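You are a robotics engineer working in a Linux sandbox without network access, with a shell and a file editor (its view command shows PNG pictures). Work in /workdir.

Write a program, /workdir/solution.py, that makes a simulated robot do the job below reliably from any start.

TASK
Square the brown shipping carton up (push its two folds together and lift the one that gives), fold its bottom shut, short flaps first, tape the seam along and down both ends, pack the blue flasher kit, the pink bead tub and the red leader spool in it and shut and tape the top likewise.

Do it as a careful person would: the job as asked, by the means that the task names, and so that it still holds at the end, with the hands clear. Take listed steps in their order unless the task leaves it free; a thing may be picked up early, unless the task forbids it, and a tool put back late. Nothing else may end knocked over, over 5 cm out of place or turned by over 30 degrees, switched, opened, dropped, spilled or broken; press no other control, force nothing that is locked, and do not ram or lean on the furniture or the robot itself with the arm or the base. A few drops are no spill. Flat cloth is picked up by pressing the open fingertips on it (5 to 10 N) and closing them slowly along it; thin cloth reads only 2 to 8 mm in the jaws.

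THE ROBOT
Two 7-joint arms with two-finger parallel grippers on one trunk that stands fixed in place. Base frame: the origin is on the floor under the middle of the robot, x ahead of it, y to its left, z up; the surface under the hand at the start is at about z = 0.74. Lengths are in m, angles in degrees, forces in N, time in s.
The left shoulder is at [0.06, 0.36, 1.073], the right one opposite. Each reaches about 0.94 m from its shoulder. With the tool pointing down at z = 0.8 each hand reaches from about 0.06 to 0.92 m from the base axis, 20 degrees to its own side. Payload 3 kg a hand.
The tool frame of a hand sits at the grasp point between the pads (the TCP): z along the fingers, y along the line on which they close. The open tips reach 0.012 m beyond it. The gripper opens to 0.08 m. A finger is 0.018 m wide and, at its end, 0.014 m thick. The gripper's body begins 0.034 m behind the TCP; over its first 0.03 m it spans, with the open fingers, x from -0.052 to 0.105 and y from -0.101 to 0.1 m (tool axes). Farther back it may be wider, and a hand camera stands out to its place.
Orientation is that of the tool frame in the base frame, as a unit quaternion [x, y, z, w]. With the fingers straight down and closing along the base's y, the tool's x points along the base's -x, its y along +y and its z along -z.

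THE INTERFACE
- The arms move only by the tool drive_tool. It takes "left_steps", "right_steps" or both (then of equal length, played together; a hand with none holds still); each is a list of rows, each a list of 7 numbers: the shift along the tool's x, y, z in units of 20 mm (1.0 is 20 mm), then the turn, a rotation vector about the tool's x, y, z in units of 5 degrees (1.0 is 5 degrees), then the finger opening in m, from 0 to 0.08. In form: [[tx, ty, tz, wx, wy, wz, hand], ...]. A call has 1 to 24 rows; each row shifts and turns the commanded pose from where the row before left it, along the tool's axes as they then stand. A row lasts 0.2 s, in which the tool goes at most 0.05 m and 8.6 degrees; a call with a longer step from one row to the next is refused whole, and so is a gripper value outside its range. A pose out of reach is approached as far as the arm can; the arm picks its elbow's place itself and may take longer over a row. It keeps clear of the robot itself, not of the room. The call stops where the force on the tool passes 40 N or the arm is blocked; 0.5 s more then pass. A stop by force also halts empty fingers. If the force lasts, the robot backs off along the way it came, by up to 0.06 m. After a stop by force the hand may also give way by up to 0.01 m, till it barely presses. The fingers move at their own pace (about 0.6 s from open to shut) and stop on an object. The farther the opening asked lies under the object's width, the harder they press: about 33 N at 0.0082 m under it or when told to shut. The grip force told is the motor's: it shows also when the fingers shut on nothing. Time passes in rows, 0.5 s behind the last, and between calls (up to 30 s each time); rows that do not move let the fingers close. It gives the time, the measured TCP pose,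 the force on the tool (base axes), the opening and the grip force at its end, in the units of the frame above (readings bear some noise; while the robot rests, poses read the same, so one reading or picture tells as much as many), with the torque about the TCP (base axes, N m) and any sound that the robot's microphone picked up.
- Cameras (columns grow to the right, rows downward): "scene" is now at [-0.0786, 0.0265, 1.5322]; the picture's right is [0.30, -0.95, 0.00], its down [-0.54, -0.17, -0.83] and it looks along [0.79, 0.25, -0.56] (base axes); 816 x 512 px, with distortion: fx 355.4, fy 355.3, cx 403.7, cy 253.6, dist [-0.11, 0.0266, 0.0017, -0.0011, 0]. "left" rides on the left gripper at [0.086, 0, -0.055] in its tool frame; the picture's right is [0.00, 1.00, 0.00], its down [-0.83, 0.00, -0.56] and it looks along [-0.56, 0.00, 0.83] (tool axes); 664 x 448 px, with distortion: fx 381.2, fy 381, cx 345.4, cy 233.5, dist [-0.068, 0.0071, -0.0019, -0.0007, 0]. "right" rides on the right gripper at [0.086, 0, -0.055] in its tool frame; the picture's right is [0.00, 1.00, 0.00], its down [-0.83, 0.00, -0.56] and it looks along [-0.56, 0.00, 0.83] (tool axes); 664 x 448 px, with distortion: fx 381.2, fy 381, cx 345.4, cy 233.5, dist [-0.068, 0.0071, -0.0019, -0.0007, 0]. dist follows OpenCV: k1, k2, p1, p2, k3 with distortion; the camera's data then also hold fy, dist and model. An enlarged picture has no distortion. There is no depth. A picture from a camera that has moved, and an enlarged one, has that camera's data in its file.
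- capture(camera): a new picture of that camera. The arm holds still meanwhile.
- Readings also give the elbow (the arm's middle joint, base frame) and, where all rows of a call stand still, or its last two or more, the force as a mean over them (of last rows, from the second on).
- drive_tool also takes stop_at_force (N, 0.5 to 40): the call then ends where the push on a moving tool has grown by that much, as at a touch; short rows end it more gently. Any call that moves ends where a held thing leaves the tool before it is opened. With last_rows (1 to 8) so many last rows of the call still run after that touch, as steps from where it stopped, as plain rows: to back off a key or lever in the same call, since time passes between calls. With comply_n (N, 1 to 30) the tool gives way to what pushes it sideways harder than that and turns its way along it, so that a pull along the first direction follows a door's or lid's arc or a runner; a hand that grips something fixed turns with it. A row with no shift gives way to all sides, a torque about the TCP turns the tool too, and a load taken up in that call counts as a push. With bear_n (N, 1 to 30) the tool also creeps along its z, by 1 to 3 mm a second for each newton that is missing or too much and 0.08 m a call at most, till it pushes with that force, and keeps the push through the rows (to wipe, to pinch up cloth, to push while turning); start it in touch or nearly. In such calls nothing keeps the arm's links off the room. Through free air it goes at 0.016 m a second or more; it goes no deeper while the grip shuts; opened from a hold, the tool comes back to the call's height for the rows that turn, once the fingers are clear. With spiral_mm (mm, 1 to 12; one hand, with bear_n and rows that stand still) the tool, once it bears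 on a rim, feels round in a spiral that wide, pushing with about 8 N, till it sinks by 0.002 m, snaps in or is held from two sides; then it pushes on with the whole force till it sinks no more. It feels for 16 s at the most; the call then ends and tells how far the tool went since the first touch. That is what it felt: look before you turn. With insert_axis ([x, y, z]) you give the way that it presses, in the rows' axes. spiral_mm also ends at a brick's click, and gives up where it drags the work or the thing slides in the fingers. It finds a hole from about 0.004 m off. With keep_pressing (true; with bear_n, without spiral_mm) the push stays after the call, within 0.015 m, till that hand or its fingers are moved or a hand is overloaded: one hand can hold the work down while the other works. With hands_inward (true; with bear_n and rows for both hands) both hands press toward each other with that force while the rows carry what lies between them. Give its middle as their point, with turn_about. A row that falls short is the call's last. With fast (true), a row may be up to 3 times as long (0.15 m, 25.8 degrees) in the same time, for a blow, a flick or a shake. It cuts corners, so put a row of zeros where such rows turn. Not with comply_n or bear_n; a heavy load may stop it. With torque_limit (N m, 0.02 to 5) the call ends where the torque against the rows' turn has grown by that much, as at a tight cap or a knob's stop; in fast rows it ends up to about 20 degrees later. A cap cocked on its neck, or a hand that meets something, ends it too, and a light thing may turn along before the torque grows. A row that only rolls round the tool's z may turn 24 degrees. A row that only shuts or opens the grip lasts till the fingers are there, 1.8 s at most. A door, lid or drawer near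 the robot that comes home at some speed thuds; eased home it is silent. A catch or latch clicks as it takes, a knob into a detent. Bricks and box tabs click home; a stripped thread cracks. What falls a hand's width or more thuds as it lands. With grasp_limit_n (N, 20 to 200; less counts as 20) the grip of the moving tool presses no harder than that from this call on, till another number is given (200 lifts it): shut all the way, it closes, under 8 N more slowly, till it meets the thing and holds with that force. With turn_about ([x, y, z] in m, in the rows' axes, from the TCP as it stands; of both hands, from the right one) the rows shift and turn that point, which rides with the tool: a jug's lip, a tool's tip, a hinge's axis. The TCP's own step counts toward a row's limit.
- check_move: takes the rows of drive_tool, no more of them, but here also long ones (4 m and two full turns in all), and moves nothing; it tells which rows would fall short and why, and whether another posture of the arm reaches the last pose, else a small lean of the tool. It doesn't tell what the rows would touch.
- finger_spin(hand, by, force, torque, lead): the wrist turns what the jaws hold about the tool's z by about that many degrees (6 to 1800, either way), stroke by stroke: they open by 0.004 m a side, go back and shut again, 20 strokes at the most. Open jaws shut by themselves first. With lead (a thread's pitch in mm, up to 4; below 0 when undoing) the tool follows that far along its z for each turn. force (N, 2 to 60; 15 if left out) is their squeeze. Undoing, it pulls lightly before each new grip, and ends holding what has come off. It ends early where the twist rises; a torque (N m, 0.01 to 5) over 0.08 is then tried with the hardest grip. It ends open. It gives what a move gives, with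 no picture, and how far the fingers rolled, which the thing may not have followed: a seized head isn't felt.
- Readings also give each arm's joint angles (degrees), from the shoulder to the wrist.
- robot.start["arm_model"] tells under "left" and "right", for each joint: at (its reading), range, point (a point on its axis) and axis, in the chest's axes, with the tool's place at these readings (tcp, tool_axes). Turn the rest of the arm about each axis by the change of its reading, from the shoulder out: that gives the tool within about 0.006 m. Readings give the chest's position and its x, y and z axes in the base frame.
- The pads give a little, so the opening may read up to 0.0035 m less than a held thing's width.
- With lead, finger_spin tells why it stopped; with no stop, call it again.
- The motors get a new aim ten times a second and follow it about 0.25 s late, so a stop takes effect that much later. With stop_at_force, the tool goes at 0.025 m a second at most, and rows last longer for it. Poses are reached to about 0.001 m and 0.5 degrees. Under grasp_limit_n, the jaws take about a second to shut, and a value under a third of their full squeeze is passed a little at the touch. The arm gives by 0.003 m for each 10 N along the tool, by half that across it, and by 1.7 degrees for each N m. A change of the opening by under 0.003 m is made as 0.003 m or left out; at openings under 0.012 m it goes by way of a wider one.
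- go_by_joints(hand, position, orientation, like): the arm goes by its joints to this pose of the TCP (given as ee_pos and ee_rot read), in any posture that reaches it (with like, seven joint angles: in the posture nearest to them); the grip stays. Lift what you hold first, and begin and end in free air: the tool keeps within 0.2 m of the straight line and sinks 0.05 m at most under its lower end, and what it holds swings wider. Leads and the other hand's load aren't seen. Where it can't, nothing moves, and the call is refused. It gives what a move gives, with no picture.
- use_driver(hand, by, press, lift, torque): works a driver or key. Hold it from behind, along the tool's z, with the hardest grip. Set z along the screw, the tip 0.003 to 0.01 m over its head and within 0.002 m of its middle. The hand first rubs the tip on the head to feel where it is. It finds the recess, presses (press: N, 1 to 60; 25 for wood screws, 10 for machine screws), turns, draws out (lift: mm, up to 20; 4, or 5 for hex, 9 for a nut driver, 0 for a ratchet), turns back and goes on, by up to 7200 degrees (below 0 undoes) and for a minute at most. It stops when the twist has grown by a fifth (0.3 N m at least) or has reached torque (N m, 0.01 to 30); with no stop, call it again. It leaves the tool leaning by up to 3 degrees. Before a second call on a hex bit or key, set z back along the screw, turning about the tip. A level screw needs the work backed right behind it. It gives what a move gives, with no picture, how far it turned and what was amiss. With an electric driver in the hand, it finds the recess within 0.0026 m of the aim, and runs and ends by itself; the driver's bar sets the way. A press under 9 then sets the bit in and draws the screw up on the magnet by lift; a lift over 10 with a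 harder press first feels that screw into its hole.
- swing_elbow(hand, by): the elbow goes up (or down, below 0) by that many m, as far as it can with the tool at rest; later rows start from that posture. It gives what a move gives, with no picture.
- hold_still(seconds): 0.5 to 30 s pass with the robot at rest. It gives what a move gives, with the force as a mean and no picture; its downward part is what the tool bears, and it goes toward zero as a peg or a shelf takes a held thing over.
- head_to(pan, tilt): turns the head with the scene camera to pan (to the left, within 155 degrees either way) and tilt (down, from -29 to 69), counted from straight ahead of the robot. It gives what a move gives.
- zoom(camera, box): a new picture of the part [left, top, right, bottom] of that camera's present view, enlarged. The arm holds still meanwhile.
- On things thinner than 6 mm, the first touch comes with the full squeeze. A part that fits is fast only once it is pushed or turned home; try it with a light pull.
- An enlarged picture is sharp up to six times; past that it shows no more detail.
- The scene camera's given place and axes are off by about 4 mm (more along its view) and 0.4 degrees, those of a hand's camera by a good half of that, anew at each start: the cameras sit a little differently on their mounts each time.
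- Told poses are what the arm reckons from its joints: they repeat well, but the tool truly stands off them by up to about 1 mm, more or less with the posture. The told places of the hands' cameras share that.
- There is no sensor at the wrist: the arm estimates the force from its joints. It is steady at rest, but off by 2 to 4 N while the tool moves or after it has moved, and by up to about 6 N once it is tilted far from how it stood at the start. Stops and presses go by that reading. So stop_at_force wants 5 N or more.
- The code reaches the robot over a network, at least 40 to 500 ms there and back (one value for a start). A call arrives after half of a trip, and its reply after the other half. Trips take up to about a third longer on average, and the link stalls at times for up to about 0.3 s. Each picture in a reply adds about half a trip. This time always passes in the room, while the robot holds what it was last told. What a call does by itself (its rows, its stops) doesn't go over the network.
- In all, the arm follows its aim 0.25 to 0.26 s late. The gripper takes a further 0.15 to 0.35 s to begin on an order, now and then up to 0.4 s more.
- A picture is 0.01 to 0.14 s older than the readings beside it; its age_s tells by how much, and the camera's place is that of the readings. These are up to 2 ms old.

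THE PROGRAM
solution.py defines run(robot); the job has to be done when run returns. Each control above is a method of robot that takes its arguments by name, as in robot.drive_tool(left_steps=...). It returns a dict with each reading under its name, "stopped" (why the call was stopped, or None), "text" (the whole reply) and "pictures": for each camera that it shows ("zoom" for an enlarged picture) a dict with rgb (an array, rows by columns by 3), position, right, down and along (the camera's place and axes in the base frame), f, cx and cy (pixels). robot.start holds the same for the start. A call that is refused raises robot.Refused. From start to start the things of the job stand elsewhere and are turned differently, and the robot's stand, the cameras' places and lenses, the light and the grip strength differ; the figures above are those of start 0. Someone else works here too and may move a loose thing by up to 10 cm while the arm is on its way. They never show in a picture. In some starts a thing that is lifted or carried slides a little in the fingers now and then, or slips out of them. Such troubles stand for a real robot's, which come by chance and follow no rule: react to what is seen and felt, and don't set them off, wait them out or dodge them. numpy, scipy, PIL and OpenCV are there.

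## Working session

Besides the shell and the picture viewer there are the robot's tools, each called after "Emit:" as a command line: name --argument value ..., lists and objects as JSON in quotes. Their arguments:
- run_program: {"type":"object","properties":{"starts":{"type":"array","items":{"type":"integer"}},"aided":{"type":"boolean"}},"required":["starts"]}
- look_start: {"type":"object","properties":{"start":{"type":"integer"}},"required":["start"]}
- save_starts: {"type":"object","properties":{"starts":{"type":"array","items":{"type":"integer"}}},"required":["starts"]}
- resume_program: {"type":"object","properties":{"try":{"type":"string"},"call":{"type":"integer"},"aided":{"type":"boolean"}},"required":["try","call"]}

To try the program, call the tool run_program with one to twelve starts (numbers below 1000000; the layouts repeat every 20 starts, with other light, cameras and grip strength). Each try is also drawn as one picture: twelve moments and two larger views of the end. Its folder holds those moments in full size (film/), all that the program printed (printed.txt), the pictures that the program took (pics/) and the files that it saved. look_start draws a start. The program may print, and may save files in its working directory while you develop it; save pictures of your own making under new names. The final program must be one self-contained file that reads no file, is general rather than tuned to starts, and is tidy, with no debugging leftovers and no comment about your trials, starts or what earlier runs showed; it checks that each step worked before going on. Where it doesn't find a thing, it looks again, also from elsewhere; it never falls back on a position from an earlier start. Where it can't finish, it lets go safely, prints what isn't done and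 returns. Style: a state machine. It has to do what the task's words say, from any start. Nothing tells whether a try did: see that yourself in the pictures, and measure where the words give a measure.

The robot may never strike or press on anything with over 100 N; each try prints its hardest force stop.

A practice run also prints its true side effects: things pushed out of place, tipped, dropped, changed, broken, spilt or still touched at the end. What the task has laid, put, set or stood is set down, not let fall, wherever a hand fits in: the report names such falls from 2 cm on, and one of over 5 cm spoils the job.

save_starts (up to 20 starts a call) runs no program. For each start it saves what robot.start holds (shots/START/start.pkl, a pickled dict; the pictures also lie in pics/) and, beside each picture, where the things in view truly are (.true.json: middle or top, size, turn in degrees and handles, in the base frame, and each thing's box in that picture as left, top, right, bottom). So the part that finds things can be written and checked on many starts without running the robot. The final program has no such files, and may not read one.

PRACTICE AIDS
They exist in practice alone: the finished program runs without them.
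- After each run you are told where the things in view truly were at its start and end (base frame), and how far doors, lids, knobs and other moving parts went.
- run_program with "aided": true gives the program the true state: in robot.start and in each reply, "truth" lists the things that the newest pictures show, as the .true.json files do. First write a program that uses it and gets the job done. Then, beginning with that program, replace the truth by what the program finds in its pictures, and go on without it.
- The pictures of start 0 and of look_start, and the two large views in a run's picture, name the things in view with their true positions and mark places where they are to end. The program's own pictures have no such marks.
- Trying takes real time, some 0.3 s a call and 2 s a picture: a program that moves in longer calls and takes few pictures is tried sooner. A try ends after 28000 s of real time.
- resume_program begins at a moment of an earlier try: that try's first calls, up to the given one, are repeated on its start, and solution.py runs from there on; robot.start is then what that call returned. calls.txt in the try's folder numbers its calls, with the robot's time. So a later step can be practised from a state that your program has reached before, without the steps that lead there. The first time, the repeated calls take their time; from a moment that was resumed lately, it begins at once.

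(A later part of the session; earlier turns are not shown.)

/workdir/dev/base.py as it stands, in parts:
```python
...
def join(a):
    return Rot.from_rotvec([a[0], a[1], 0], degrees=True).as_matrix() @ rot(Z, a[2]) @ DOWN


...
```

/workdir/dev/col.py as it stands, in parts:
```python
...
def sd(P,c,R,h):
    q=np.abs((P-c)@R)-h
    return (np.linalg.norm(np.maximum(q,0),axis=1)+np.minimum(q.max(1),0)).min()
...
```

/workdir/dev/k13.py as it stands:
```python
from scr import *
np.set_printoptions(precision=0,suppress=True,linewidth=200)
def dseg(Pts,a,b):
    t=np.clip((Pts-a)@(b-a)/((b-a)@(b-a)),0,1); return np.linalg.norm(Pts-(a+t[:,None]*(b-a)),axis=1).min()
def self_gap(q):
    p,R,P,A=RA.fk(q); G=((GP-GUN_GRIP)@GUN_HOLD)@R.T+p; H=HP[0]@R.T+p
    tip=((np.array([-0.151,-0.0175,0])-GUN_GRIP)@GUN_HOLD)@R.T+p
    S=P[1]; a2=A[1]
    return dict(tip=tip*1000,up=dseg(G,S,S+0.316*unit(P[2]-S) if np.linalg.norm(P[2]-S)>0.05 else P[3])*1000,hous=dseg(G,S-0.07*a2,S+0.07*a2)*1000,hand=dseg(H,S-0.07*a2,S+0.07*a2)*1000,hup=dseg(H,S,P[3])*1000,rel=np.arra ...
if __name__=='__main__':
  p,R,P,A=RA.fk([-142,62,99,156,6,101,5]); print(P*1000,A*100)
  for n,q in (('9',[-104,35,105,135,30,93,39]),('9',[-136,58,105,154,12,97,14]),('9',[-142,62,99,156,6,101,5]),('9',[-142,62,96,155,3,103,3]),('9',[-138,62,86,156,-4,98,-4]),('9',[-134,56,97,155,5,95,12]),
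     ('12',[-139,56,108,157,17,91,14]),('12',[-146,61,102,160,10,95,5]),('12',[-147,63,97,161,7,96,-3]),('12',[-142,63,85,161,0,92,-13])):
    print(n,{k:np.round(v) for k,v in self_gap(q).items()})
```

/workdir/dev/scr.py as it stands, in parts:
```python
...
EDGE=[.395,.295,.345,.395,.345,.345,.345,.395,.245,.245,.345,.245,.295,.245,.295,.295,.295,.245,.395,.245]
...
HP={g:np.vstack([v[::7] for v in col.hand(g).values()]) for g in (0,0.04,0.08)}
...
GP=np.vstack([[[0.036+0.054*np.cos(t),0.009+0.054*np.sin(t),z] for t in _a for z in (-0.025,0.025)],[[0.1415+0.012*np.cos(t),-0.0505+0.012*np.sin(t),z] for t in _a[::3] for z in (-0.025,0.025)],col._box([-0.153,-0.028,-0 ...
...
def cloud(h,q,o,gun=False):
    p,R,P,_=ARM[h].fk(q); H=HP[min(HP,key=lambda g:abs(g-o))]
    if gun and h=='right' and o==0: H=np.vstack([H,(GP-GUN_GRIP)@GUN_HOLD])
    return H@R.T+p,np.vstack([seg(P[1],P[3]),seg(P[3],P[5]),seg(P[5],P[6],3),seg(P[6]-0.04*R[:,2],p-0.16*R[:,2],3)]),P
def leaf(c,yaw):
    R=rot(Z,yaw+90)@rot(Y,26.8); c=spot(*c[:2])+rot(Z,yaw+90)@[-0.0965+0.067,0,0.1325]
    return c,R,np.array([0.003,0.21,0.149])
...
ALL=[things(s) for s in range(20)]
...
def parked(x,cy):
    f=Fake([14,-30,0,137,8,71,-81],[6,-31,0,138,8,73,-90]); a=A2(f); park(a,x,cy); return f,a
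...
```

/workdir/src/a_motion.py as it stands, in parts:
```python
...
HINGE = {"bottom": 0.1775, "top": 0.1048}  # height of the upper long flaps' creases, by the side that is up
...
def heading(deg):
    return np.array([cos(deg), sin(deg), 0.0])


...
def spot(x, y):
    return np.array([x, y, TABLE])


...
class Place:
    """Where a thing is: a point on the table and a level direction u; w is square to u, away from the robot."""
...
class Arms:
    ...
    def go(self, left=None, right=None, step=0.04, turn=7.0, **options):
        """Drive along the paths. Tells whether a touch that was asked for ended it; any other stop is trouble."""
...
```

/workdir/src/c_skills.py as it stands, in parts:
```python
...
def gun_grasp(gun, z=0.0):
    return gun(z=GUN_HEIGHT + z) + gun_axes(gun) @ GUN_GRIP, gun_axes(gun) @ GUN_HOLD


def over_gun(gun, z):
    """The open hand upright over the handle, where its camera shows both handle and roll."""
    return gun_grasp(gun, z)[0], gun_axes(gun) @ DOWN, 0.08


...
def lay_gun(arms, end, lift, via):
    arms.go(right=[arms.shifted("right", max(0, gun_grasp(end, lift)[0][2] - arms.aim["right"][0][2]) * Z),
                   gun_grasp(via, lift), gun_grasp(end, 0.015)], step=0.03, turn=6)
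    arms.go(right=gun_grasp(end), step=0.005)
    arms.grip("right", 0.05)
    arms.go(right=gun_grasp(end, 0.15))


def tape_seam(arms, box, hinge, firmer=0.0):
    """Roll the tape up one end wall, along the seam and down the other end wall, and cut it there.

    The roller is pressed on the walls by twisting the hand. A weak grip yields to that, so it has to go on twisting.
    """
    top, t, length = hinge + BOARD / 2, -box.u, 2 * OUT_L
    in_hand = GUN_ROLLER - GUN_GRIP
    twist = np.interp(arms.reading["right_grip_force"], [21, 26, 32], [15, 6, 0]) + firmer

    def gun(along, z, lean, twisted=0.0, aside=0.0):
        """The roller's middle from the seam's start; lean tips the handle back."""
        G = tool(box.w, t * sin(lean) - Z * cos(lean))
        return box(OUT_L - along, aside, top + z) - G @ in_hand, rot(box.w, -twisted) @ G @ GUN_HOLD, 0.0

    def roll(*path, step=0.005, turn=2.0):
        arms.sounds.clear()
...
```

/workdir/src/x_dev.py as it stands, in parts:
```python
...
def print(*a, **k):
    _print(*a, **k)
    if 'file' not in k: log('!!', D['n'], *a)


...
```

View /tmp/a.png

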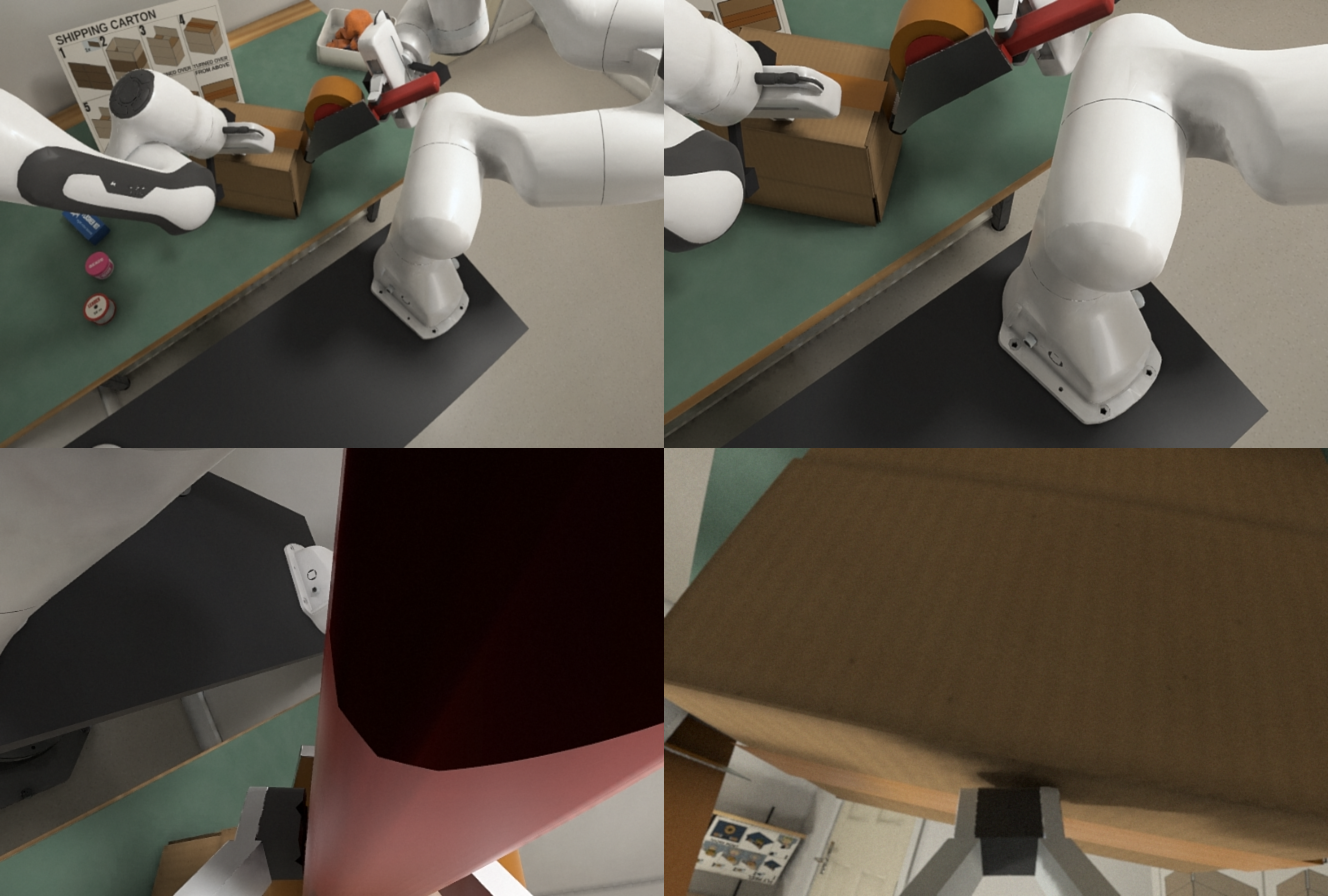

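```bash
cd /workdir/dev && cat k9.py; cat lay.py; python3 -c "
from scr import *
for s in range(20):
    t=ALL[s]; print(s,EDGE[s],{k:(np.round(v,3).tolist() if not isinstance(v,dict) else v) for k,v in t.items() if 'leaf' in k or 'gun' in k})
print(RA.rng)"
```

```text
from scr import *
import traceback
def slide2(arms, box, end, hinge, L=(24,14), off=0.0):
    def hold(side, share, half):
        place = box.toward(end, share)
        return pinch(side, place(0, 0.035, hinge - 0.012), place.u, half, *(L if side > 0 else (18, -38)))
    def hov(s,k):
        p,R,o=hold(s,k,0.132); return p+0.07*Z-(s>0)*off*box.toward(end,k).w,R,o
    arms.both(lambda s,_:hov(s,0),[0]); arms.both(lambda s,_:hold(s,0,0.128),[0]); arms.both(lambda s,k:hold(s,k,OUT_L),steps(0,1,0.05)); arms.both(lambda s,_:hold(s,1,0.128),[0]); arms.both(lambda s,_:hov(s,1),[0])
def mar(f,k):
    o=''
    for h in ARM:
        q=np.array([t[h][0] for t in f.trace[k:]]); A=ARM[h]; d=np.minimum(q-A.rng[:,0],A.rng[:,1]-q).min(0); d[3]=min(q[:,3].min()-27,A.rng[3,1]-q[:,3].max())
        o+=' %s%3.0f(j%d%s)'%(h[0],d.min(),d.argmin()+1,'s' if d.argmin()==3 and q[:,3].min()-27==d[3] else ' ')
    return o
def trial(x,y,az,up,edge,**kw):
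    f,a=parked(max(edge+0.12,0.45),-0.16); work=Place(spot(max(edge+0.12,0.45),-0.16),Y); tape=Place(spot(x,y),heading(az)); aside=Place(spot(edge+0.15,-0.6),heading(-20)); H=HINGE[up]; o=''
    try:
        k=len(f.trace); slide2(a,Place(spot(x+0.004,y-0.009),heading(az-3.5)),work,H,**kw); o+='back'+mar(f,k); park(a,work.at[0],-0.16)
        a.go(right=gun_grasp(aside,0.1)); a.go(right=gun_grasp(aside,0.24)); k=len(f.trace); tape_seam(a,Place(spot(x+0.002,y-0.009),heading(az-3)),H); o+=' tape'+mar(f,k)
    except Trouble as e: o+=' T'
    return o
if __name__=='__main__':
  for y in (-0.19,-0.17):
    for az in (25,32,39):
        print(y,az,'|',trial(0.525,y,az,'bottom',0.395),'|',trial(0.525,y,az,'bottom',0.395,L=(22,20),off=0.05)[:28],'|',trial(0.525,y,az,'top',0.395))
import json,glob,sys
sys.path.insert(0,'/workdir/dev')
from base import *
def things(s):
    d={}
    for f in sorted(glob.glob(f'/workdir/shots/{s}/pics/*.true.json')):
        for t in json.load(open(f))['things']: d[t['name']]=t
    return d
if __name__=='__main__':
  for s in range(20):
    d=things(s); f=lambda n:('(%.2f,%.2f)%4.0f'%(*d[n]['centre'][:2],d[n]['yaw']) if n in d else '      ?         ')
    print(s,'C',f('brown shipping carton'),d['brown shipping carton']['size'] if 'brown shipping carton' in d else '','kit',f('blue flasher kit'),'tub',f('pink bead tub')[:11],'spool',f('red leader spool')[:11],'gun',f('red tape gun'),'leaf',f('carton leaflet'))
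0 0.395 {'red tape gun': {'name': 'red tape gun', 'centre': [0.625, -0.404, 0.769], 'size': [0.307, 0.125, 0.058], 'yaw': 8.0, 'tilt': 0, 'foot_top_z': [0.74, 0.798], 'handles': [[0.534, -0.434, 0.769]], 'box': [608, 331, 683, 443]}, 'carton leaflet': {'name': 'carton leaflet', 'centre': [0.955, -0.16, 0.873], 'size': [0.42, 0.193, 0.265], 'yaw': -99.0, 'tilt': 0, 'foot_top_z': [0.74, 1.005], 'box': [480, 205, 619, 332]}}
1 0.295 {'red tape gun': {'name': 'red tape gun', 'centre': [0.54, -0.391, 0.769], 'size': [0.307, 0.125, 0.058], 'yaw': 10.0, 'tilt': 0, 'foot_top_z': [0.74, 0.798], 'handles': [[0.451, -0.425, 0.769]], 'box': [483, 149, 553, 244]}, 'carton leaflet': {'name': 'carton leaflet', 'centre': [0.861, -0.101, 0.873], 'size': [0.42, 0.193, 0.265], 'yaw': -100.0, 'tilt': 0, 'foot_top_z': [0.74, 1.005], 'box': [315, 47, 464, 160]}}
2 0.345 {'red tape gun': {'name': 'red tape gun', 'centre': [0.57, -0.35, 0.769], 'size': [0.307, 0.125, 0.058], 'yaw': 7.0, 'tilt': 0, 'foot_top_z': [0.74, 0.798], 'handles': [[0.479, -0.379, 0.769]], 'box': [542, 199, 614, 317]}, 'carton leaflet': {'name': 'carton leaflet', 'centre': [0.89, 0.04, 0.873], 'size': [0.42, 0.193, 0.265], 'yaw': -83.0, 'tilt': 0, 'foot_top_z': [0.74, 1.005], 'box': [319, 69, 491, 197]}}
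3 0.395 {'red tape gun': {'name': 'red tape gun', 'centre': [0.593, -0.379, 0.769], 'size': [0.307, 0.125, 0.058], 'yaw': 5.0, 'tilt': 0, 'foot_top_z': [0.74, 0.798], 'handles': [[0.501, -0.404, 0.769]], 'box': [515, 203, 575, 297]}}
4 0.345 {'red tape gun': {'name': 'red tape gun', 'centre': [0.576, -0.41, 0.769], 'size': [0.307, 0.125, 0.058], 'yaw': 23.0, 'tilt': 0, 'foot_top_z': [0.74, 0.798], 'handles': [[0.497, -0.463, 0.769]], 'box': [525, 193, 608, 289]}, 'carton leaflet': {'name': 'carton leaflet', 'centre': [0.884, -0.062, 0.873], 'size': [0.42, 0.193, 0.265], 'yaw': -87.0, 'tilt': 0, 'foot_top_z': [0.74, 1.005], 'box': [344, 87, 495, 199]}}
5 0.345 {'red tape gun': {'name': 'red tape gun', 'centre': [0.575, -0.359, 0.769], 'size': [0.307, 0.125, 0.058], 'yaw': 4.0, 'tilt': 0, 'foot_top_z': [0.74, 0.798], 'handles': [[0.483, -0.383, 0.769]], 'box': [584, 213, 656, 339]}, 'carton leaflet': {'name': 'carton leaflet', 'centre': [0.868, -0.16, 0.873], 'size': [0.42, 0.193, 0.265], 'yaw': -85.0, 'tilt': 0, 'foot_top_z': [0.74, 1.005], 'box': [439, 75, 625, 211]}}
6 0.345 {'carton leaflet': {'name': 'carton leaflet', 'centre': [0.887, -0.024, 0.873], 'size': [0.42, 0.193, 0.265], 'yaw': -102.0, 'tilt': 0, 'foot_top_z': [0.74, 1.005], 'box': [364, 57, 550, 217]}, 'red tape gun': {'name': 'red tape gun', 'centre': [0.567, -0.396, 0.769], 'size': [0.307, 0.125, 0.058], 'yaw': 11.0, 'tilt': 0, 'foot_top_z': [0.74, 0.798], 'handles': [[0.479, -0.431, 0.769]], 'box': [589, 214, 675, 342]}}
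7 0.395 {'red tape gun': {'name': 'red tape gun', 'centre': [0.624, -0.322, 0.769], 'size': [0.307, 0.125, 0.058], 'yaw': 11.0, 'tilt': 0, 'foot_top_z': [0.74, 0.798], 'handles': [[0.536, -0.357, 0.769]], 'box': [569, 220, 641, 336]}, 'carton leaflet': {'name': 'carton leaflet', 'centre': [0.968, -0.011, 0.873], 'size': [0.42, 0.193, 0.265], 'yaw': -79.0, 'tilt': 0, 'foot_top_z': [0.74, 1.005], 'box': [407, 81, 563, 198]}}
8 0.245 {'carton leaflet': {'name': 'carton leaflet', 'centre': [0.809, 0.098, 0.873], 'size': [0.42, 0.193, 0.265], 'yaw': -100.0, 'tilt': 0, 'foot_top_z': [0.74, 1.005], 'box': [406, 41, 590, 204]}, 'red tape gun': {'name': 'red tape gun', 'centre': [0.491, -0.337, 0.769], 'size': [0.307, 0.125, 0.058], 'yaw': 6.0, 'tilt': 0, 'foot_top_z': [0.74, 0.798], 'handles': [[0.4, -0.363, 0.769]], 'box': [610, 225, 668, 348]}}
9 0.245 {'red tape gun': {'name': 'red tape gun', 'centre': [0.48, -0.342, 0.769], 'size': [0.307, 0.125, 0.058], 'yaw': 13.0, 'tilt': 0, 'foot_top_z': [0.74, 0.798], 'handles': [[0.393, -0.379, 0.769]], 'box': [617, 226, 700, 371]}, 'carton leaflet': {'name': 'carton leaflet', 'centre': [0.814, -0.107, 0.873], 'size': [0.42, 0.193, 0.265], 'yaw': -105.0, 'tilt': 0, 'foot_top_z': [0.74, 1.005], 'box': [458, 40, 677, 228]}}
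10 0.345 {'red tape gun': {'name': 'red tape gun', 'centre': [0.529, -0.315, 0.769], 'size': [0.307, 0.125, 0.058], 'yaw': 7.0, 'tilt': 0, 'foot_top_z': [0.74, 0.798], 'handles': [[0.438, -0.344, 0.769]], 'box': [603, 238, 670, 368]}, 'carton leaflet': {'name': 'carton leaflet', 'centre': [0.874, -0.09, 0.873], 'size': [0.42, 0.193, 0.265], 'yaw': -74.0, 'tilt': 0, 'foot_top_z': [0.74, 1.005], 'box': [465, 81, 637, 208]}}
11 0.245 {'carton leaflet': {'name': 'carton leaflet', 'centre': [0.787, -0.136, 0.873], 'size': [0.42, 0.193, 0.265], 'yaw': -79.0, 'tilt': 0, 'foot_top_z': [0.74, 1.005], 'box': [384, 43, 575, 185]}, 'red tape gun': {'name': 'red tape gun', 'centre': [0.467, -0.339, 0.769], 'size': [0.307, 0.125, 0.058], 'yaw': 3.0, 'tilt': 0, 'foot_top_z': [0.74, 0.798], 'handles': [[0.374, -0.361, 0.769]], 'box': [544, 181, 617, 315]}}
12 0.295 {'carton leaflet': {'name': 'carton leaflet', 'centre': [0.827, -0.12, 0.873], 'size': [0.42, 0.193, 0.265], 'yaw': -91.0, 'tilt': 0, 'foot_top_z': [0.74, 1.005], 'box': [416, 53, 612, 201]}, 'red tape gun': {'name': 'red tape gun', 'centre': [0.546, -0.404, 0.769], 'size': [0.307, 0.125, 0.058], 'yaw': 7.0, 'tilt': 0, 'foot_top_z': [0.74, 0.798], 'handles': [[0.455, -0.432, 0.769]], 'box': [593, 196, 667, 320]}}
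13 0.245 {'carton leaflet': {'name': 'carton leaflet', 'centre': [0.8, -0.08, 0.873], 'size': [0.42, 0.193, 0.265], 'yaw': -90.0, 'tilt': 0, 'foot_top_z': [0.74, 1.005], 'box': [385, 86, 540, 201]}, 'red tape gun': {'name': 'red tape gun', 'centre': [0.46, -0.39, 0.769], 'size': [0.307, 0.125, 0.058], 'yaw': 10.0, 'tilt': 0, 'foot_top_z': [0.74, 0.798], 'handles': [[0.371, -0.423, 0.769]], 'box': [543, 211, 610, 319]}}
14 0.295 {'red tape gun': {'name': 'red tape gun', 'centre': [0.517, -0.425, 0.769], 'size': [0.307, 0.125, 0.058], 'yaw': 16.0, 'tilt': 0, 'foot_top_z': [0.74, 0.798], 'handles': [[0.432, -0.467, 0.769]], 'box': [532, 191, 610, 293]}, 'carton leaflet': {'name': 'carton leaflet', 'centre': [0.821, -0.164, 0.873], 'size': [0.42, 0.193, 0.265], 'yaw': -90.0, 'tilt': 0, 'foot_top_z': [0.74, 1.005], 'box': [378, 83, 529, 196]}}
15 0.295 {'red tape gun': {'name': 'red tape gun', 'centre': [0.488, -0.431, 0.769], 'size': [0.307, 0.125, 0.058], 'yaw': 6.0, 'tilt': 0, 'foot_top_z': [0.74, 0.798], 'handles': [[0.397, -0.459, 0.769]], 'box': [514, 168, 584, 271]}}
16 0.295 {'red tape gun': {'name': 'red tape gun', 'centre': [0.506, -0.297, 0.769], 'size': [0.307, 0.125, 0.058], 'yaw': 20.0, 'tilt': 0, 'foot_top_z': [0.74, 0.798], 'handles': [[0.424, -0.344, 0.769]], 'box': [561, 228, 638, 347]}, 'carton leaflet': {'name': 'carton leaflet', 'centre': [0.866, 0.013, 0.873], 'size': [0.42, 0.193, 0.265], 'yaw': -74.0, 'tilt': 0, 'foot_top_z': [0.74, 1.005], 'box': [415, 85, 562, 198]}}
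17 0.245 {'carton leaflet': {'name': 'carton leaflet', 'centre': [0.833, -0.017, 0.873], 'size': [0.42, 0.193, 0.265], 'yaw': -74.0, 'tilt': 0, 'foot_top_z': [0.74, 1.005], 'box': [406, 61, 580, 191]}, 'red tape gun': {'name': 'red tape gun', 'centre': [0.491, -0.3, 0.769], 'size': [0.307, 0.125, 0.058], 'yaw': 18.0, 'tilt': 0, 'foot_top_z': [0.74, 0.798], 'handles': [[0.407, -0.346, 0.769]], 'box': [567, 213, 651, 345]}}
18 0.395 {'red tape gun': {'name': 'red tape gun', 'centre': [0.584, -0.41, 0.769], 'size': [0.307, 0.125, 0.058], 'yaw': 2.0, 'tilt': 0, 'foot_top_z': [0.74, 0.798], 'handles': [[0.492, -0.43, 0.769]], 'box': [530, 179, 602, 292]}}
19 0.245 {'carton leaflet': {'name': 'carton leaflet', 'centre': [0.774, 0.043, 0.873], 'size': [0.42, 0.193, 0.265], 'yaw': -86.0, 'tilt': 0, 'foot_top_z': [0.74, 1.005], 'box': [397, 100, 559, 223]}}
[[-164.  164.]
 [ -99.   99.]
 [-164.  164.]
 [   6.  174.]
 [-164.  164.]
 [ -33.  179.]
 [-209.  119.]]
```

```bash
cd /workdir/dev && cat > k14.py <<'E'
from k13 import *
def gaps(q):
    p,R,P,A=RA.fk(q); G=np.vstack([((GP-GUN_GRIP)@GUN_HOLD),HP[0]])@R.T+p
    S=P[1]; a2=A[1]; up=A[2]
    return min(dseg(G,S-0.07*a2,S+0.07*a2),dseg(G,S+0.07*a2,S+0.16*up),dseg(G,S,S+0.3*up),dseg(G,S-0.07*a2,S-0.19*Z),dseg(G,S,S-0.3*Z))*1000
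def null(q,dq):
    q=np.array(q,float); p,R,_,_=RA.fk(q); out=[]
    for k in range(12):
        for _ in range(5):
            x,Rx,P,A=RA.fk(q); J=np.vstack([np.cross(A,x-P).T,A.T]); n=np.linalg.svd(J)[2][-1]
            if k==0 and _==0: last=n*np.sign(n[0])*dq
            n=n*np.sign(n@last); last=n; q=q+n*4
            x,Rx,P,A=RA.fk(q); J=np.vstack([np.cross(A,x-P).T,A.T]); q=q+np.degrees(np.linalg.pinv(J)@np.r_[p-x,Rot.from_matrix(R@Rx.T).as_rotvec()])
        print(q,round(gaps(q)),RA.fk(q)[2][3]*1000)
if __name__=='__main__':
  for q in ([-142,62,99,156,6,101,5],[-146,60,99,160,7,95,2],[-140,58,88,160,1,90,-5],[-138,49,86,160,3,89,-12]): print(q,gaps(q))
  null([-142,62,96,155,3,103,3],1); print(); null([-146,60,99,160,7,95,2],1)
E
python3 k14.py
```

```text
[-142, 62, 99, 156, 6, 101, 5] 66.40861186324236
[-146, 60, 99, 160, 7, 95, 2] 60.03511393933918
[-140, 58, 88, 160, 1, 90, -5] 67.72784136057459
[-138, 49, 86, 160, 3, 89, -12] 72.04635116135006
[-141.   76.   92.  155.   -3.  103.   15.] 62 [-126. -617. 1151.]
[-141.   91.   89.  155.   -9.  105.   27.] 62 [-132. -624. 1068.]
[-141.  105.   86.  154.  -15.  107.   39.] 63 [-124. -615.  985.]
[-142.  120.   83.  153.  -20.  112.   50.] 63 [-103. -590.  909.]
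[-144.  134.   80.  152.  -24.  117.   62.] 64 [ -70. -552.  843.]
[-149.  147.   74.  151.  -27.  122.   73.] 66 [ -29. -506.  795.]
[-157.  158.   65.  150.  -28.  127.   83.] 73 [  12. -462.  767.]
[-169.  165.   53.  149.  -28.  131.   90.] 85 [  40. -431.  755.]
[-183.  169.   39.  148.  -29.  133.   94.] 100 [  57. -412.  751.]
[-196.  170.   26.  148.  -28.  134.   97.] 117 [  69. -400.  749.]
[-210.  171.   11.  148.  -28.  135.   99.] 127 [  79. -390.  748.]
[-224.  171.   -3.  147.  -28.  136.  101.] 131 [  87. -381.  748.]

[-144.   74.   94.  160.   -1.   94.   13.] 58 [-137. -602. 1168.]
[-144.   87.   90.  160.   -8.   95.   25.] 58 [-146. -613. 1088.]
[-144.  101.   86.  159.  -16.   98.   36.] 58 [-142. -607. 1006.]
[-146.  115.   82.  158.  -22.  103.   47.] 60 [-126. -586.  928.]
[-148.  129.   77.  157.  -28.  108.   58.] 62 [ -97. -551.  860.]
[-153.  142.   71.  156.  -32.  115.   68.] 68 [ -59. -507.  807.]
[-161.  153.   62.  155.  -34.  121.   77.] 78 [ -20. -463.  774.]
[-173.  160.   50.  154.  -36.  126.   83.] 92 [  12. -429.  758.]
[-186.  164.   36.  153.  -36.  129.   88.] 104 [  33. -406.  751.]
[-200.  166.   22.  153.  -37.  131.   91.] 111 [  49. -390.  748.]
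[-214.  167.    9.  152.  -37.  133.   94.] 112 [  62. -376.  747.]
[-228.  168.   -6.  152.  -37.  135.   96.] 106 [  74. -364.  747.]
```

```bash
cd /workdir/dev && sed -i 's/last=n\*np.sign(n\[0\])\*dq/last=-n*np.sign(n[1])*dq/; s/q=q+n\*4/q=q+n*3/' k14.py && python3 k14.py
```

```text
[-142, 62, 99, 156, 6, 101, 5] 66.40861186324236
[-146, 60, 99, 160, 7, 95, 2] 60.03511393933918
[-140, 58, 88, 160, 1, 90, -5] 67.72784136057459
[-138, 49, 86, 160, 3, 89, -12] 72.04635116135006
[-144.   51.   99.  155.    8.  104.   -6.] 64 [ -84. -567. 1280.]
[-146.   41.  103.  154.   12.  106.  -14.] 65 [ -57. -534. 1323.]
[-151.   32.  109.  154.   16.  108.  -23.] 68 [ -27. -498. 1356.]
[-157.   24.  116.  153.   18.  110.  -29.] 73 [   2. -465. 1377.]
[-166.   18.  125.  153.   20.  112.  -34.] 81 [  24. -438. 1388.]
[-176.   15.  135.  153.   22.  114.  -38.] 92 [  40. -419. 1394.]
[-186.   13.  146.  152.   23.  115.  -41.] 104 [  52. -406. 1396.]
[-196.   12.  156.  152.   23.  116.  -43.] 116 [  61. -395. 1398.]
[-207.   11.  167.  152.   24.  117.  -44.] 125 [  69. -386. 1399.]
[-217.   10.  177.  152.   24.  117.  -46.] 130 [  77. -377. 1399.]
[-228.   11.  188.  152.   25.  118.  -47.] 128 [  84. -369. 1399.]
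[-238.   11.  199.  152.   25.  119.  -49.] 115 [  91. -360. 1398.]

[-148.   50.  103.  160.   12.   97.   -6.] 62 [ -93. -549. 1291.]
[-152.   41.  109.  159.   17.   99.  -14.] 66 [ -67. -516. 1330.]
[-157.   32.  115.  159.   22.  102.  -21.] 73 [ -39. -482. 1360.]
[-165.   25.  124.  158.   25.  105.  -27.] 82 [ -13. -451. 1378.]
[-174.   21.  133.  157.   27.  107.  -32.] 92 [   8. -426. 1389.]
[-183.   18.  143.  157.   28.  109.  -35.] 102 [  24. -407. 1394.]
[-194.   16.  154.  157.   30.  111.  -38.] 109 [  37. -392. 1397.]
[-204.   15.  164.  156.   30.  112.  -40.] 112 [  48. -379. 1399.]
[-214.   14.  175.  156.   31.  114.  -42.] 112 [  58. -367. 1400.]
[-225.   14.  185.  156.   32.  115.  -44.] 108 [  67. -356. 1400.]
[-235.   15.  196.  156.   33.  116.  -46.] 100 [  77. -345. 1399.]
[-245.   15.  206.  155.   33.  118.  -48.] 87 [  88. -333. 1397.]
```

```bash
cd /workdir/dev && cat > k15.py <<'E'
from k14 import *
import scr
LEAVES={e:[(ALL[s]['carton leaflet']['centre'],ALL[s]['carton leaflet']['yaw']) for s in range(20) if EDGE[s]==e and 'carton leaflet' in ALL[s]] for e in set(EDGE)}
def trial(edge,x,y,az,up,like,swing=None):
    f,a=parked(0.45,-0.18); tape=Place(spot(x,y),heading(az)); aside=Place(spot(max(edge+0.15,0.4),-0.62),heading(-20)); H=HINGE[up]
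    a.go(right=over_gun(Place(aside(-0.03),aside.u),0.22))
    a.go(right=[over_gun(aside,0.085),gun_grasp(aside)]); a.go(right=gun_grasp(aside,0.24)); a.opening['right']=0; f.open['right']=0; msg=''
    scr.ELBOW_OUT=like; k=len(f.trace)
    f.reply0=f.reply
    def rep(text=''):
        r=f.reply0(text); r['right_grip_force']=32; return r
    f.reply=rep; a.reading=rep()
    try: tape_seam(a,tape,H); k2=len(f.trace); lay_gun(a,aside,0.24,aside)
    except Trouble: msg='T'; k2=len(f.trace)
    best=(9,); lf=9
    for n,t in enumerate(f.trace[k::2]):
        L,R=cloud('left',*t['left']),cloud('right',*t['right'],True)
        d=min(cKDTree(L[1]).query(R[1])[0].min()-0.11,cKDTree(L[0]).query(R[1])[0].min()-0.055)
        if d<best[0]: best=d,n,t['right'][0]
        if n<30: lf=min(lf,*(min(col.sd(R[0],*leaf(c,w)),col.sd(R[1],*leaf(c,w))-0.055) for c,w in LEAVES[edge]))
    q=np.array([t['right'][0] for t in f.trace[k:]]); d=np.minimum(q-RA.rng[:,0],RA.rng[:,1]-q).min(0); d[3]=min(q[:,3].min()-27,d[3])
    g=[gaps(v) for v in q]; j=int(np.argmin(g))
    return '%1s aa%4.0f leaf%4.0f lim%3.0f(j%d) self%4.0f @%d/%d %s'%(msg,best[0]*1000,lf*1000,d.min(),d.argmin()+1,g[j],j,k2-k,q[j])
CASES=[(.245,0.426,-0.205,44),(.295,0.46,-0.205,37),(.345,0.495,-0.208,31),(.395,0.527,-0.19,25)]
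def one(a): return '%s %s'%(a[:5],trial(*a))
if __name__=='__main__':
  with Pool(2) as p:
    for like in [(-45,55,65,65,20,110,75),(-25,45,35,65,30,110,65),(-10,42,10,65,40,110,60)]:
        print(like); print('\n'.join(p.map(one,[(*c,up,like) for c in CASES for up in HINGE])))
E
time python3 k15.py
```

```text
(-45, 55, 65, 65, 20, 110, 75)
(0.245, 0.426, -0.205, 44, 'bottom')   aa  59 leaf  70 lim  4(j1) self  57 @190/233 [-143.   69.   93.  156.   -1.  103.    6.]
(0.245, 0.426, -0.205, 44, 'top')   aa  67 leaf  60 lim  1(j1) self  66 @183/235 [-138.   58.   86.  156.   -4.   97.   -4.]
(0.295, 0.46, -0.205, 37, 'bottom')   aa  66 leaf 104 lim  3(j1) self  53 @192/234 [-147.   66.   95.  161.    2.   94.    5.]
(0.295, 0.46, -0.205, 37, 'top')   aa  66 leaf  65 lim  3(j1) self  64 @185/236 [-142.   56.   87.  161.   -1.   91.   -4.]
(0.345, 0.495, -0.208, 31, 'bottom')   aa  70 leaf  98 lim 10(j4) self  76 @191/232 [-147.   63.   96.  164.    7.   86.    3.]
(0.345, 0.495, -0.208, 31, 'top')   aa  71 leaf  65 lim 10(j4) self  84 @184/234 [-142.   55.   89.  164.    4.   83.   -4.]
(0.395, 0.527, -0.19, 25, 'bottom')   aa  71 leaf 100 lim  4(j4) self  99 @192/233 [-147.   63.  100.  170.   13.   74.    3.]
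(0.395, 0.527, -0.19, 25, 'top')   aa  71 leaf 100 lim  4(j4) self 101 @184/235 [-141.   55.   92.  170.   10.   71.   -4.]
(-25, 45, 35, 65, 30, 110, 65)
(0.245, 0.426, -0.205, 44, 'bottom')   aa  34 leaf  65 lim  4(j1) self 116 @183/233 [-54. -13.  13. 152.  23. 120. -49.]
(0.245, 0.426, -0.205, 44, 'top')   aa  48 leaf  60 lim  4(j1) self 115 @175/235 [-55.  -6.  23. 153.  30. 109. -39.]
(0.295, 0.46, -0.205, 37, 'bottom')   aa  42 leaf  96 lim  2(j6) self  98 @183/234 [-55. -17.  13. 156.  31. 118. -45.]
(0.295, 0.46, -0.205, 37, 'top')   aa  52 leaf  65 lim  1(j6) self  98 @178/236 [-57.  -6.  22. 157.  35. 106. -44.]
(0.345, 0.495, -0.208, 31, 'bottom')   aa  48 leaf  98 lim 14(j4) self  83 @189/232 [-55. -16.  16. 159.  40. 114. -44.]
(0.345, 0.495, -0.208, 31, 'top')   aa  54 leaf  65 lim 14(j4) self  86 @184/234 [-59.  -7.  21. 160.  38. 104. -47.]
(0.395, 0.527, -0.19, 25, 'bottom')   aa  60 leaf 123 lim  9(j4) self  67 @182/233 [-52. -26.  17. 164.  51. 114. -36.]
(0.395, 0.527, -0.19, 25, 'top')   aa  64 leaf 112 lim  9(j4) self  78 @184/235 [-56. -11.  24. 165.  50. 101. -45.]
(-10, 42, 10, 65, 40, 110, 60)
(0.245, 0.426, -0.205, 44, 'bottom')   aa  20 leaf  64 lim  4(j1) self 119 @202/233 [-28.  -3. -12. 154.  23. 108. -52.]
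(0.245, 0.426, -0.205, 44, 'top')   aa  39 leaf  59 lim  4(j1) self 121 @199/235 [-31.   7.  -8. 153.  23. 100. -57.]
(0.295, 0.46, -0.205, 37, 'bottom')   aa  25 leaf  89 lim  3(j1) self 107 @203/234 [-28.  -6. -11. 158.  30. 106. -49.]
(0.295, 0.46, -0.205, 37, 'top')   aa  39 leaf  65 lim  3(j1) self 106 @185/236 [-32.  -5.  -8. 158.  29. 104. -48.]
(0.345, 0.495, -0.208, 31, 'bottom')   aa  27 leaf  98 lim 14(j4) self 104 @182/232 [-30. -19. -10. 160.  37. 112. -36.]
(0.345, 0.495, -0.208, 31, 'top')   aa  38 leaf  65 lim 14(j4) self 106 @184/234 [-32.  -6.  -7. 160.  36. 102. -45.]
(0.395, 0.527, -0.19, 25, 'bottom')   aa  42 leaf 140 lim  9(j4) self  94 @182/233 [-28. -25.  -7. 165.  48. 107. -30.]
(0.395, 0.527, -0.19, 25, 'top')   aa  47 leaf 113 lim  9(j4) self 105 @184/235 [-29. -11.  -4. 165.  48.  98. -42.]
real	0m5.968s
user	0m11.276s
sys	0m0.050s
```

```bash
cd /workdir/dev && python3 - <<'E'
s=open('k15.py').read()
s=s.replace("q=np.array([t['right'][0] for t in f.trace[k:]]); d=np.minimum(q-RA.rng[:,0],RA.rng[:,1]-q).min(0); d[3]=min(q[:,3].min()-27,d[3])","q=np.array([t['right'][0] for t in f.trace[k:]]); qq=q[8:k2-k]; d=np.minimum(qq-RA.rng[:,0],RA.rng[:,1]-qq).min(0); d[3]=min(qq[:,3].min()-27,d[3]); ql=np.array([t['left'][0] for t in f.trace[k:]]); dl=np.minimum(ql-LA.rng[:,0],LA.rng[:,1]-ql).min(0)")
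s=s.replace("return '%1s aa%4.0f leaf%4.0f lim%3.0f(j%d) self%4.0f @%d/%d %s'%(msg,best[0]*1000,lf*1000,d.min(),d.argmin()+1,g[j],j,k2-k,q[j])","return '%1s aa%3.0f lf%4.0f lim%3.0f(j%d) L%3.0f self%4.0f'%(msg,best[0]*1000,lf*1000,d.min(),d.argmin()+1,dl.min(),g[j])")
s=s[:s.index("def one(a)")]+'''
LIKES=[(-45,55,65,65,20,110,75),(-35,50,50,65,25,110,70),(-25,45,35,65,30,110,65)]
def one(c): return '%-28s'%(c,)+' |'.join(trial(*c,'bottom',l) for l in LIKES)+' ||'+trial(*c,'top',LIKES[0])
if __name__=='__main__':
  with Pool(2) as p:
    C=[(.245,x,y,az) for x,y in ((.425,-.205),(.45,-.205),(.45,-.24)) for az in (44,52,60)]+[(.295,x,y,az) for x,y in ((.46,-.205),(.46,-.24)) for az in (37,45,53)]+[(.345,x,y,az) for x,y in ((.49,-.205),(.49,-.24)) for az in (31,39,47)]+[(.395,.527,y,az) for y in (-.19,-.22) for az in (25,32,39)]
    print('\\n'.join(p.map(one,C)))
'''
open('k15.py','w').write(s)
E
time python3 k15.py
```

```text
(0.245, 0.425, -0.205, 44)    aa 60 lf  71 lim 18(j4) L 19 self  56 |  aa 46 lf  68 lim 20(j4) L 19 self  93 |  aa 34 lf  66 lim 20(j4) L 19 self 115 ||  aa 67 lf  60 lim 18(j4) L 18 self  65
(0.245, 0.425, -0.205, 52)    aa 41 lf  67 lim 23(j4) L 10 self 105 |  aa 29 lf  62 lim 23(j4) L 10 self 130 |  aa 19 lf  56 lim 22(j4) L 10 self 152 ||  aa 49 lf  67 lim 23(j4) L  9 self 108
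(0.245, 0.425, -0.205, 60)    aa-31 lf  62 lim -5(j4) L  1 self 159 |  aa-31 lf  63 lim -5(j4) L  1 self 159 |  aa-31 lf  60 lim -5(j4) L  1 self 159 ||  aa-30 lf  62 lim -5(j4) L  0 self 159
(0.245, 0.45, -0.205, 44)     aa 53 lf  46 lim 21(j4) L 22 self  74 |  aa 40 lf  42 lim 23(j4) L 22 self 107 |  aa 27 lf  41 lim 22(j4) L 22 self 131 ||  aa 60 lf  45 lim 21(j4) L 21 self  83
(0.245, 0.45, -0.205, 52)     aa-57 lf  38 lim-21(j4) L 13 self 202 |  aa-51 lf  35 lim-21(j4) L 13 self 202 |  aa-47 lf  31 lim-21(j4) L 13 self 201 ||  aa-47 lf  30 lim-21(j4) L 12 self 209
(0.245, 0.45, -0.205, 60)     aa-62 lf  56 lim-21(j4) L  4 self 199 |  aa-68 lf  53 lim-21(j4) L  4 self 199 |  aa-82 lf  48 lim-21(j4) L  4 self 198 ||  aa-50 lf  56 lim-21(j4) L  3 self 211
(0.245, 0.45, -0.24, 44)      aa 42 lf  57 lim 20(j4) L 20 self  98 |  aa 29 lf  57 lim 19(j4) L 20 self 127 |  aa 18 lf  60 lim 18(j4) L 20 self 152 ||  aa 51 lf  41 lim 20(j4) L 19 self 103
(0.245, 0.45, -0.24, 52)      aa-62 lf  40 lim-21(j4) L 11 self 197 |  aa-62 lf  36 lim-21(j4) L 11 self 197 |  aa-62 lf  34 lim-21(j4) L 11 self 197 ||  aa-48 lf  29 lim-21(j4) L 11 self 207
(0.245, 0.45, -0.24, 60)      aa-77 lf  56 lim-21(j4) L  2 self 191 |  aa-73 lf  52 lim-20(j4) L  2 self 195 |  aa-72 lf  47 lim-19(j4) L  2 self 195 ||  aa-51 lf  56 lim-18(j4) L  2 self 204
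(0.295, 0.46, -0.205, 37)     aa 66 lf 104 lim 13(j4) L 30 self  53 |  aa 56 lf 101 lim 17(j4) L 30 self  75 |  aa 42 lf  96 lim 17(j4) L 30 self  98 ||  aa 66 lf  65 lim 13(j4) L 30 self  64
(0.295, 0.46, -0.205, 45)     aa 40 lf  94 lim 11(j4) L 22 self  88 |  aa 34 lf  86 lim 10(j4) L 22 self 117 |  aa 20 lf  79 lim  9(j4) L 22 self 143 ||  aa 52 lf  70 lim 11(j4) L 21 self  95
(0.295, 0.46, -0.205, 53)     aa-55 lf 100 lim-21(j4) L 13 self 206 |  aa-58 lf  95 lim-21(j4) L 13 self 205 |  aa-58 lf  89 lim-21(j4) L 13 self 205 ||  aa-41 lf  83 lim-21(j4) L 12 self 211
(0.295, 0.46, -0.24, 37)      aa 57 lf 104 lim 15(j1) L 29 self  62 |  aa 46 lf 104 lim 21(j4) L 29 self  98 |  aa 32 lf 100 lim 21(j4) L 29 self 122 ||  aa 65 lf  65 lim 18(j4) L 28 self  72
(0.295, 0.46, -0.24, 45)      aa  6 lf  97 lim -0(j4) L 20 self 112 |  aa  5 lf  91 lim -1(j4) L 20 self 128 |  aa  5 lf  86 lim -1(j4) L 20 self 148 ||  aa 17 lf  70 lim -0(j4) L 19 self 117
(0.295, 0.46, -0.24, 53)      aa-63 lf 105 lim-21(j4) L 11 self 197 |  aa-72 lf 100 lim-21(j4) L 11 self 200 |  aa-70 lf  94 lim-21(j4) L 11 self 200 ||  aa-49 lf  81 lim-21(j4) L 11 self 209
(0.345, 0.49, -0.205, 31)     aa 71 lf 101 lim  9(j4) L 39 self  74 |  aa 61 lf 103 lim 14(j4) L 39 self  55 |  aa 49 lf 103 lim 13(j4) L 39 self  78 ||  aa 71 lf  70 lim  9(j4) L 37 self  83
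(0.345, 0.49, -0.205, 39)     aa 26 lf  86 lim -5(j4) L 31 self  87 |  aa 26 lf  80 lim -6(j4) L 31 self  87 |  aa 26 lf  81 lim -6(j4) L 31 self  87 ||  aa 31 lf  70 lim -5(j4) L 31 self  96
(0.345, 0.49, -0.205, 47)     aa-60 lf  92 lim-14(j4) L 22 self 219 |  aa-61 lf  98 lim-14(j4) L 22 self 219 |  aa-62 lf  91 lim-14(j4) L 22 self 219 ||  aa-48 lf  92 lim-14(j4) L 22 self 229
(0.345, 0.49, -0.24, 31)      aa 63 lf  96 lim 12(j1) L 38 self  65 |  aa 52 lf  96 lim 18(j4) L 38 self  79 |  aa 39 lf  96 lim 17(j4) L 38 self 103 ||  aa 69 lf  63 lim 14(j4) L 38 self  74
(0.345, 0.49, -0.24, 39)      aa-60 lf  63 lim-16(j4) L 30 self 217 |  aa-51 lf  65 lim-16(j4) L 30 self 216 |  aa-47 lf  67 lim-16(j4) L 30 self 216 ||  aa -0 lf  76 lim-14(j4) L 29 self 118
(0.345, 0.49, -0.24, 47)      aa-68 lf  97 lim-21(j4) L 21 self 211 |  aa-68 lf 101 lim-14(j4) L 21 self 211 |  aa-69 lf  89 lim-14(j4) L 21 self 211 ||  aa-52 lf  89 lim-21(j4) L 20 self 215
(0.395, 0.527, -0.19, 25)     aa 71 lf 100 lim  4(j4) L 44 self  99 |  aa 71 lf 115 lim 10(j4) L 44 self  55 |  aa 60 lf 123 lim  9(j4) L 44 self  67 ||  aa 71 lf 100 lim  4(j4) L 44 self 101
(0.395, 0.527, -0.19, 32)     aa-28 lf  90 lim-18(j4) L 42 self 230 |  aa-28 lf  84 lim-18(j4) L 42 self 226 |  aa-27 lf  76 lim-18(j4) L 42 self 226 ||  aa 38 lf  90 lim-14(j4) L 40 self 115
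(0.395, 0.527, -0.19, 39)     aa-42 lf  97 lim-21(j4) L 35 self 226 |  aa-43 lf  90 lim-21(j4) L 35 self 225 |  aa-39 lf  81 lim-21(j4) L 35 self 225 ||  aa-35 lf  97 lim-19(j4) L 35 self 227
(0.395, 0.527, -0.22, 25)     aa 71 lf 103 lim  7(j4) L 44 self  92 |  aa 63 lf 115 lim 13(j4) L 44 self  58 |  aa 52 lf 124 lim 13(j4) L 44 self  76 ||  aa 71 lf 103 lim  8(j4) L 44 self  96
(0.395, 0.527, -0.22, 32)     aa-27 lf  89 lim-14(j4) L 41 self 242 |  aa-28 lf  83 lim-14(j4) L 41 self 230 |  aa-26 lf  76 lim-14(j4) L 41 self 230 ||  aa-34 lf  76 lim-19(j4) L 41 self 225
(0.395, 0.527, -0.22, 39)     aa 11 lf  96 lim-14(j4) L 34 self 165 |  aa  5 lf  89 lim-14(j4) L 34 self 166 |  aa-53 lf  81 lim-21(j4) L 34 self 226 ||  aa-45 lf  96 lim-18(j4) L 34 self 224
real	0m28.996s
user	0m53.336s
sys	0m0.104s
```

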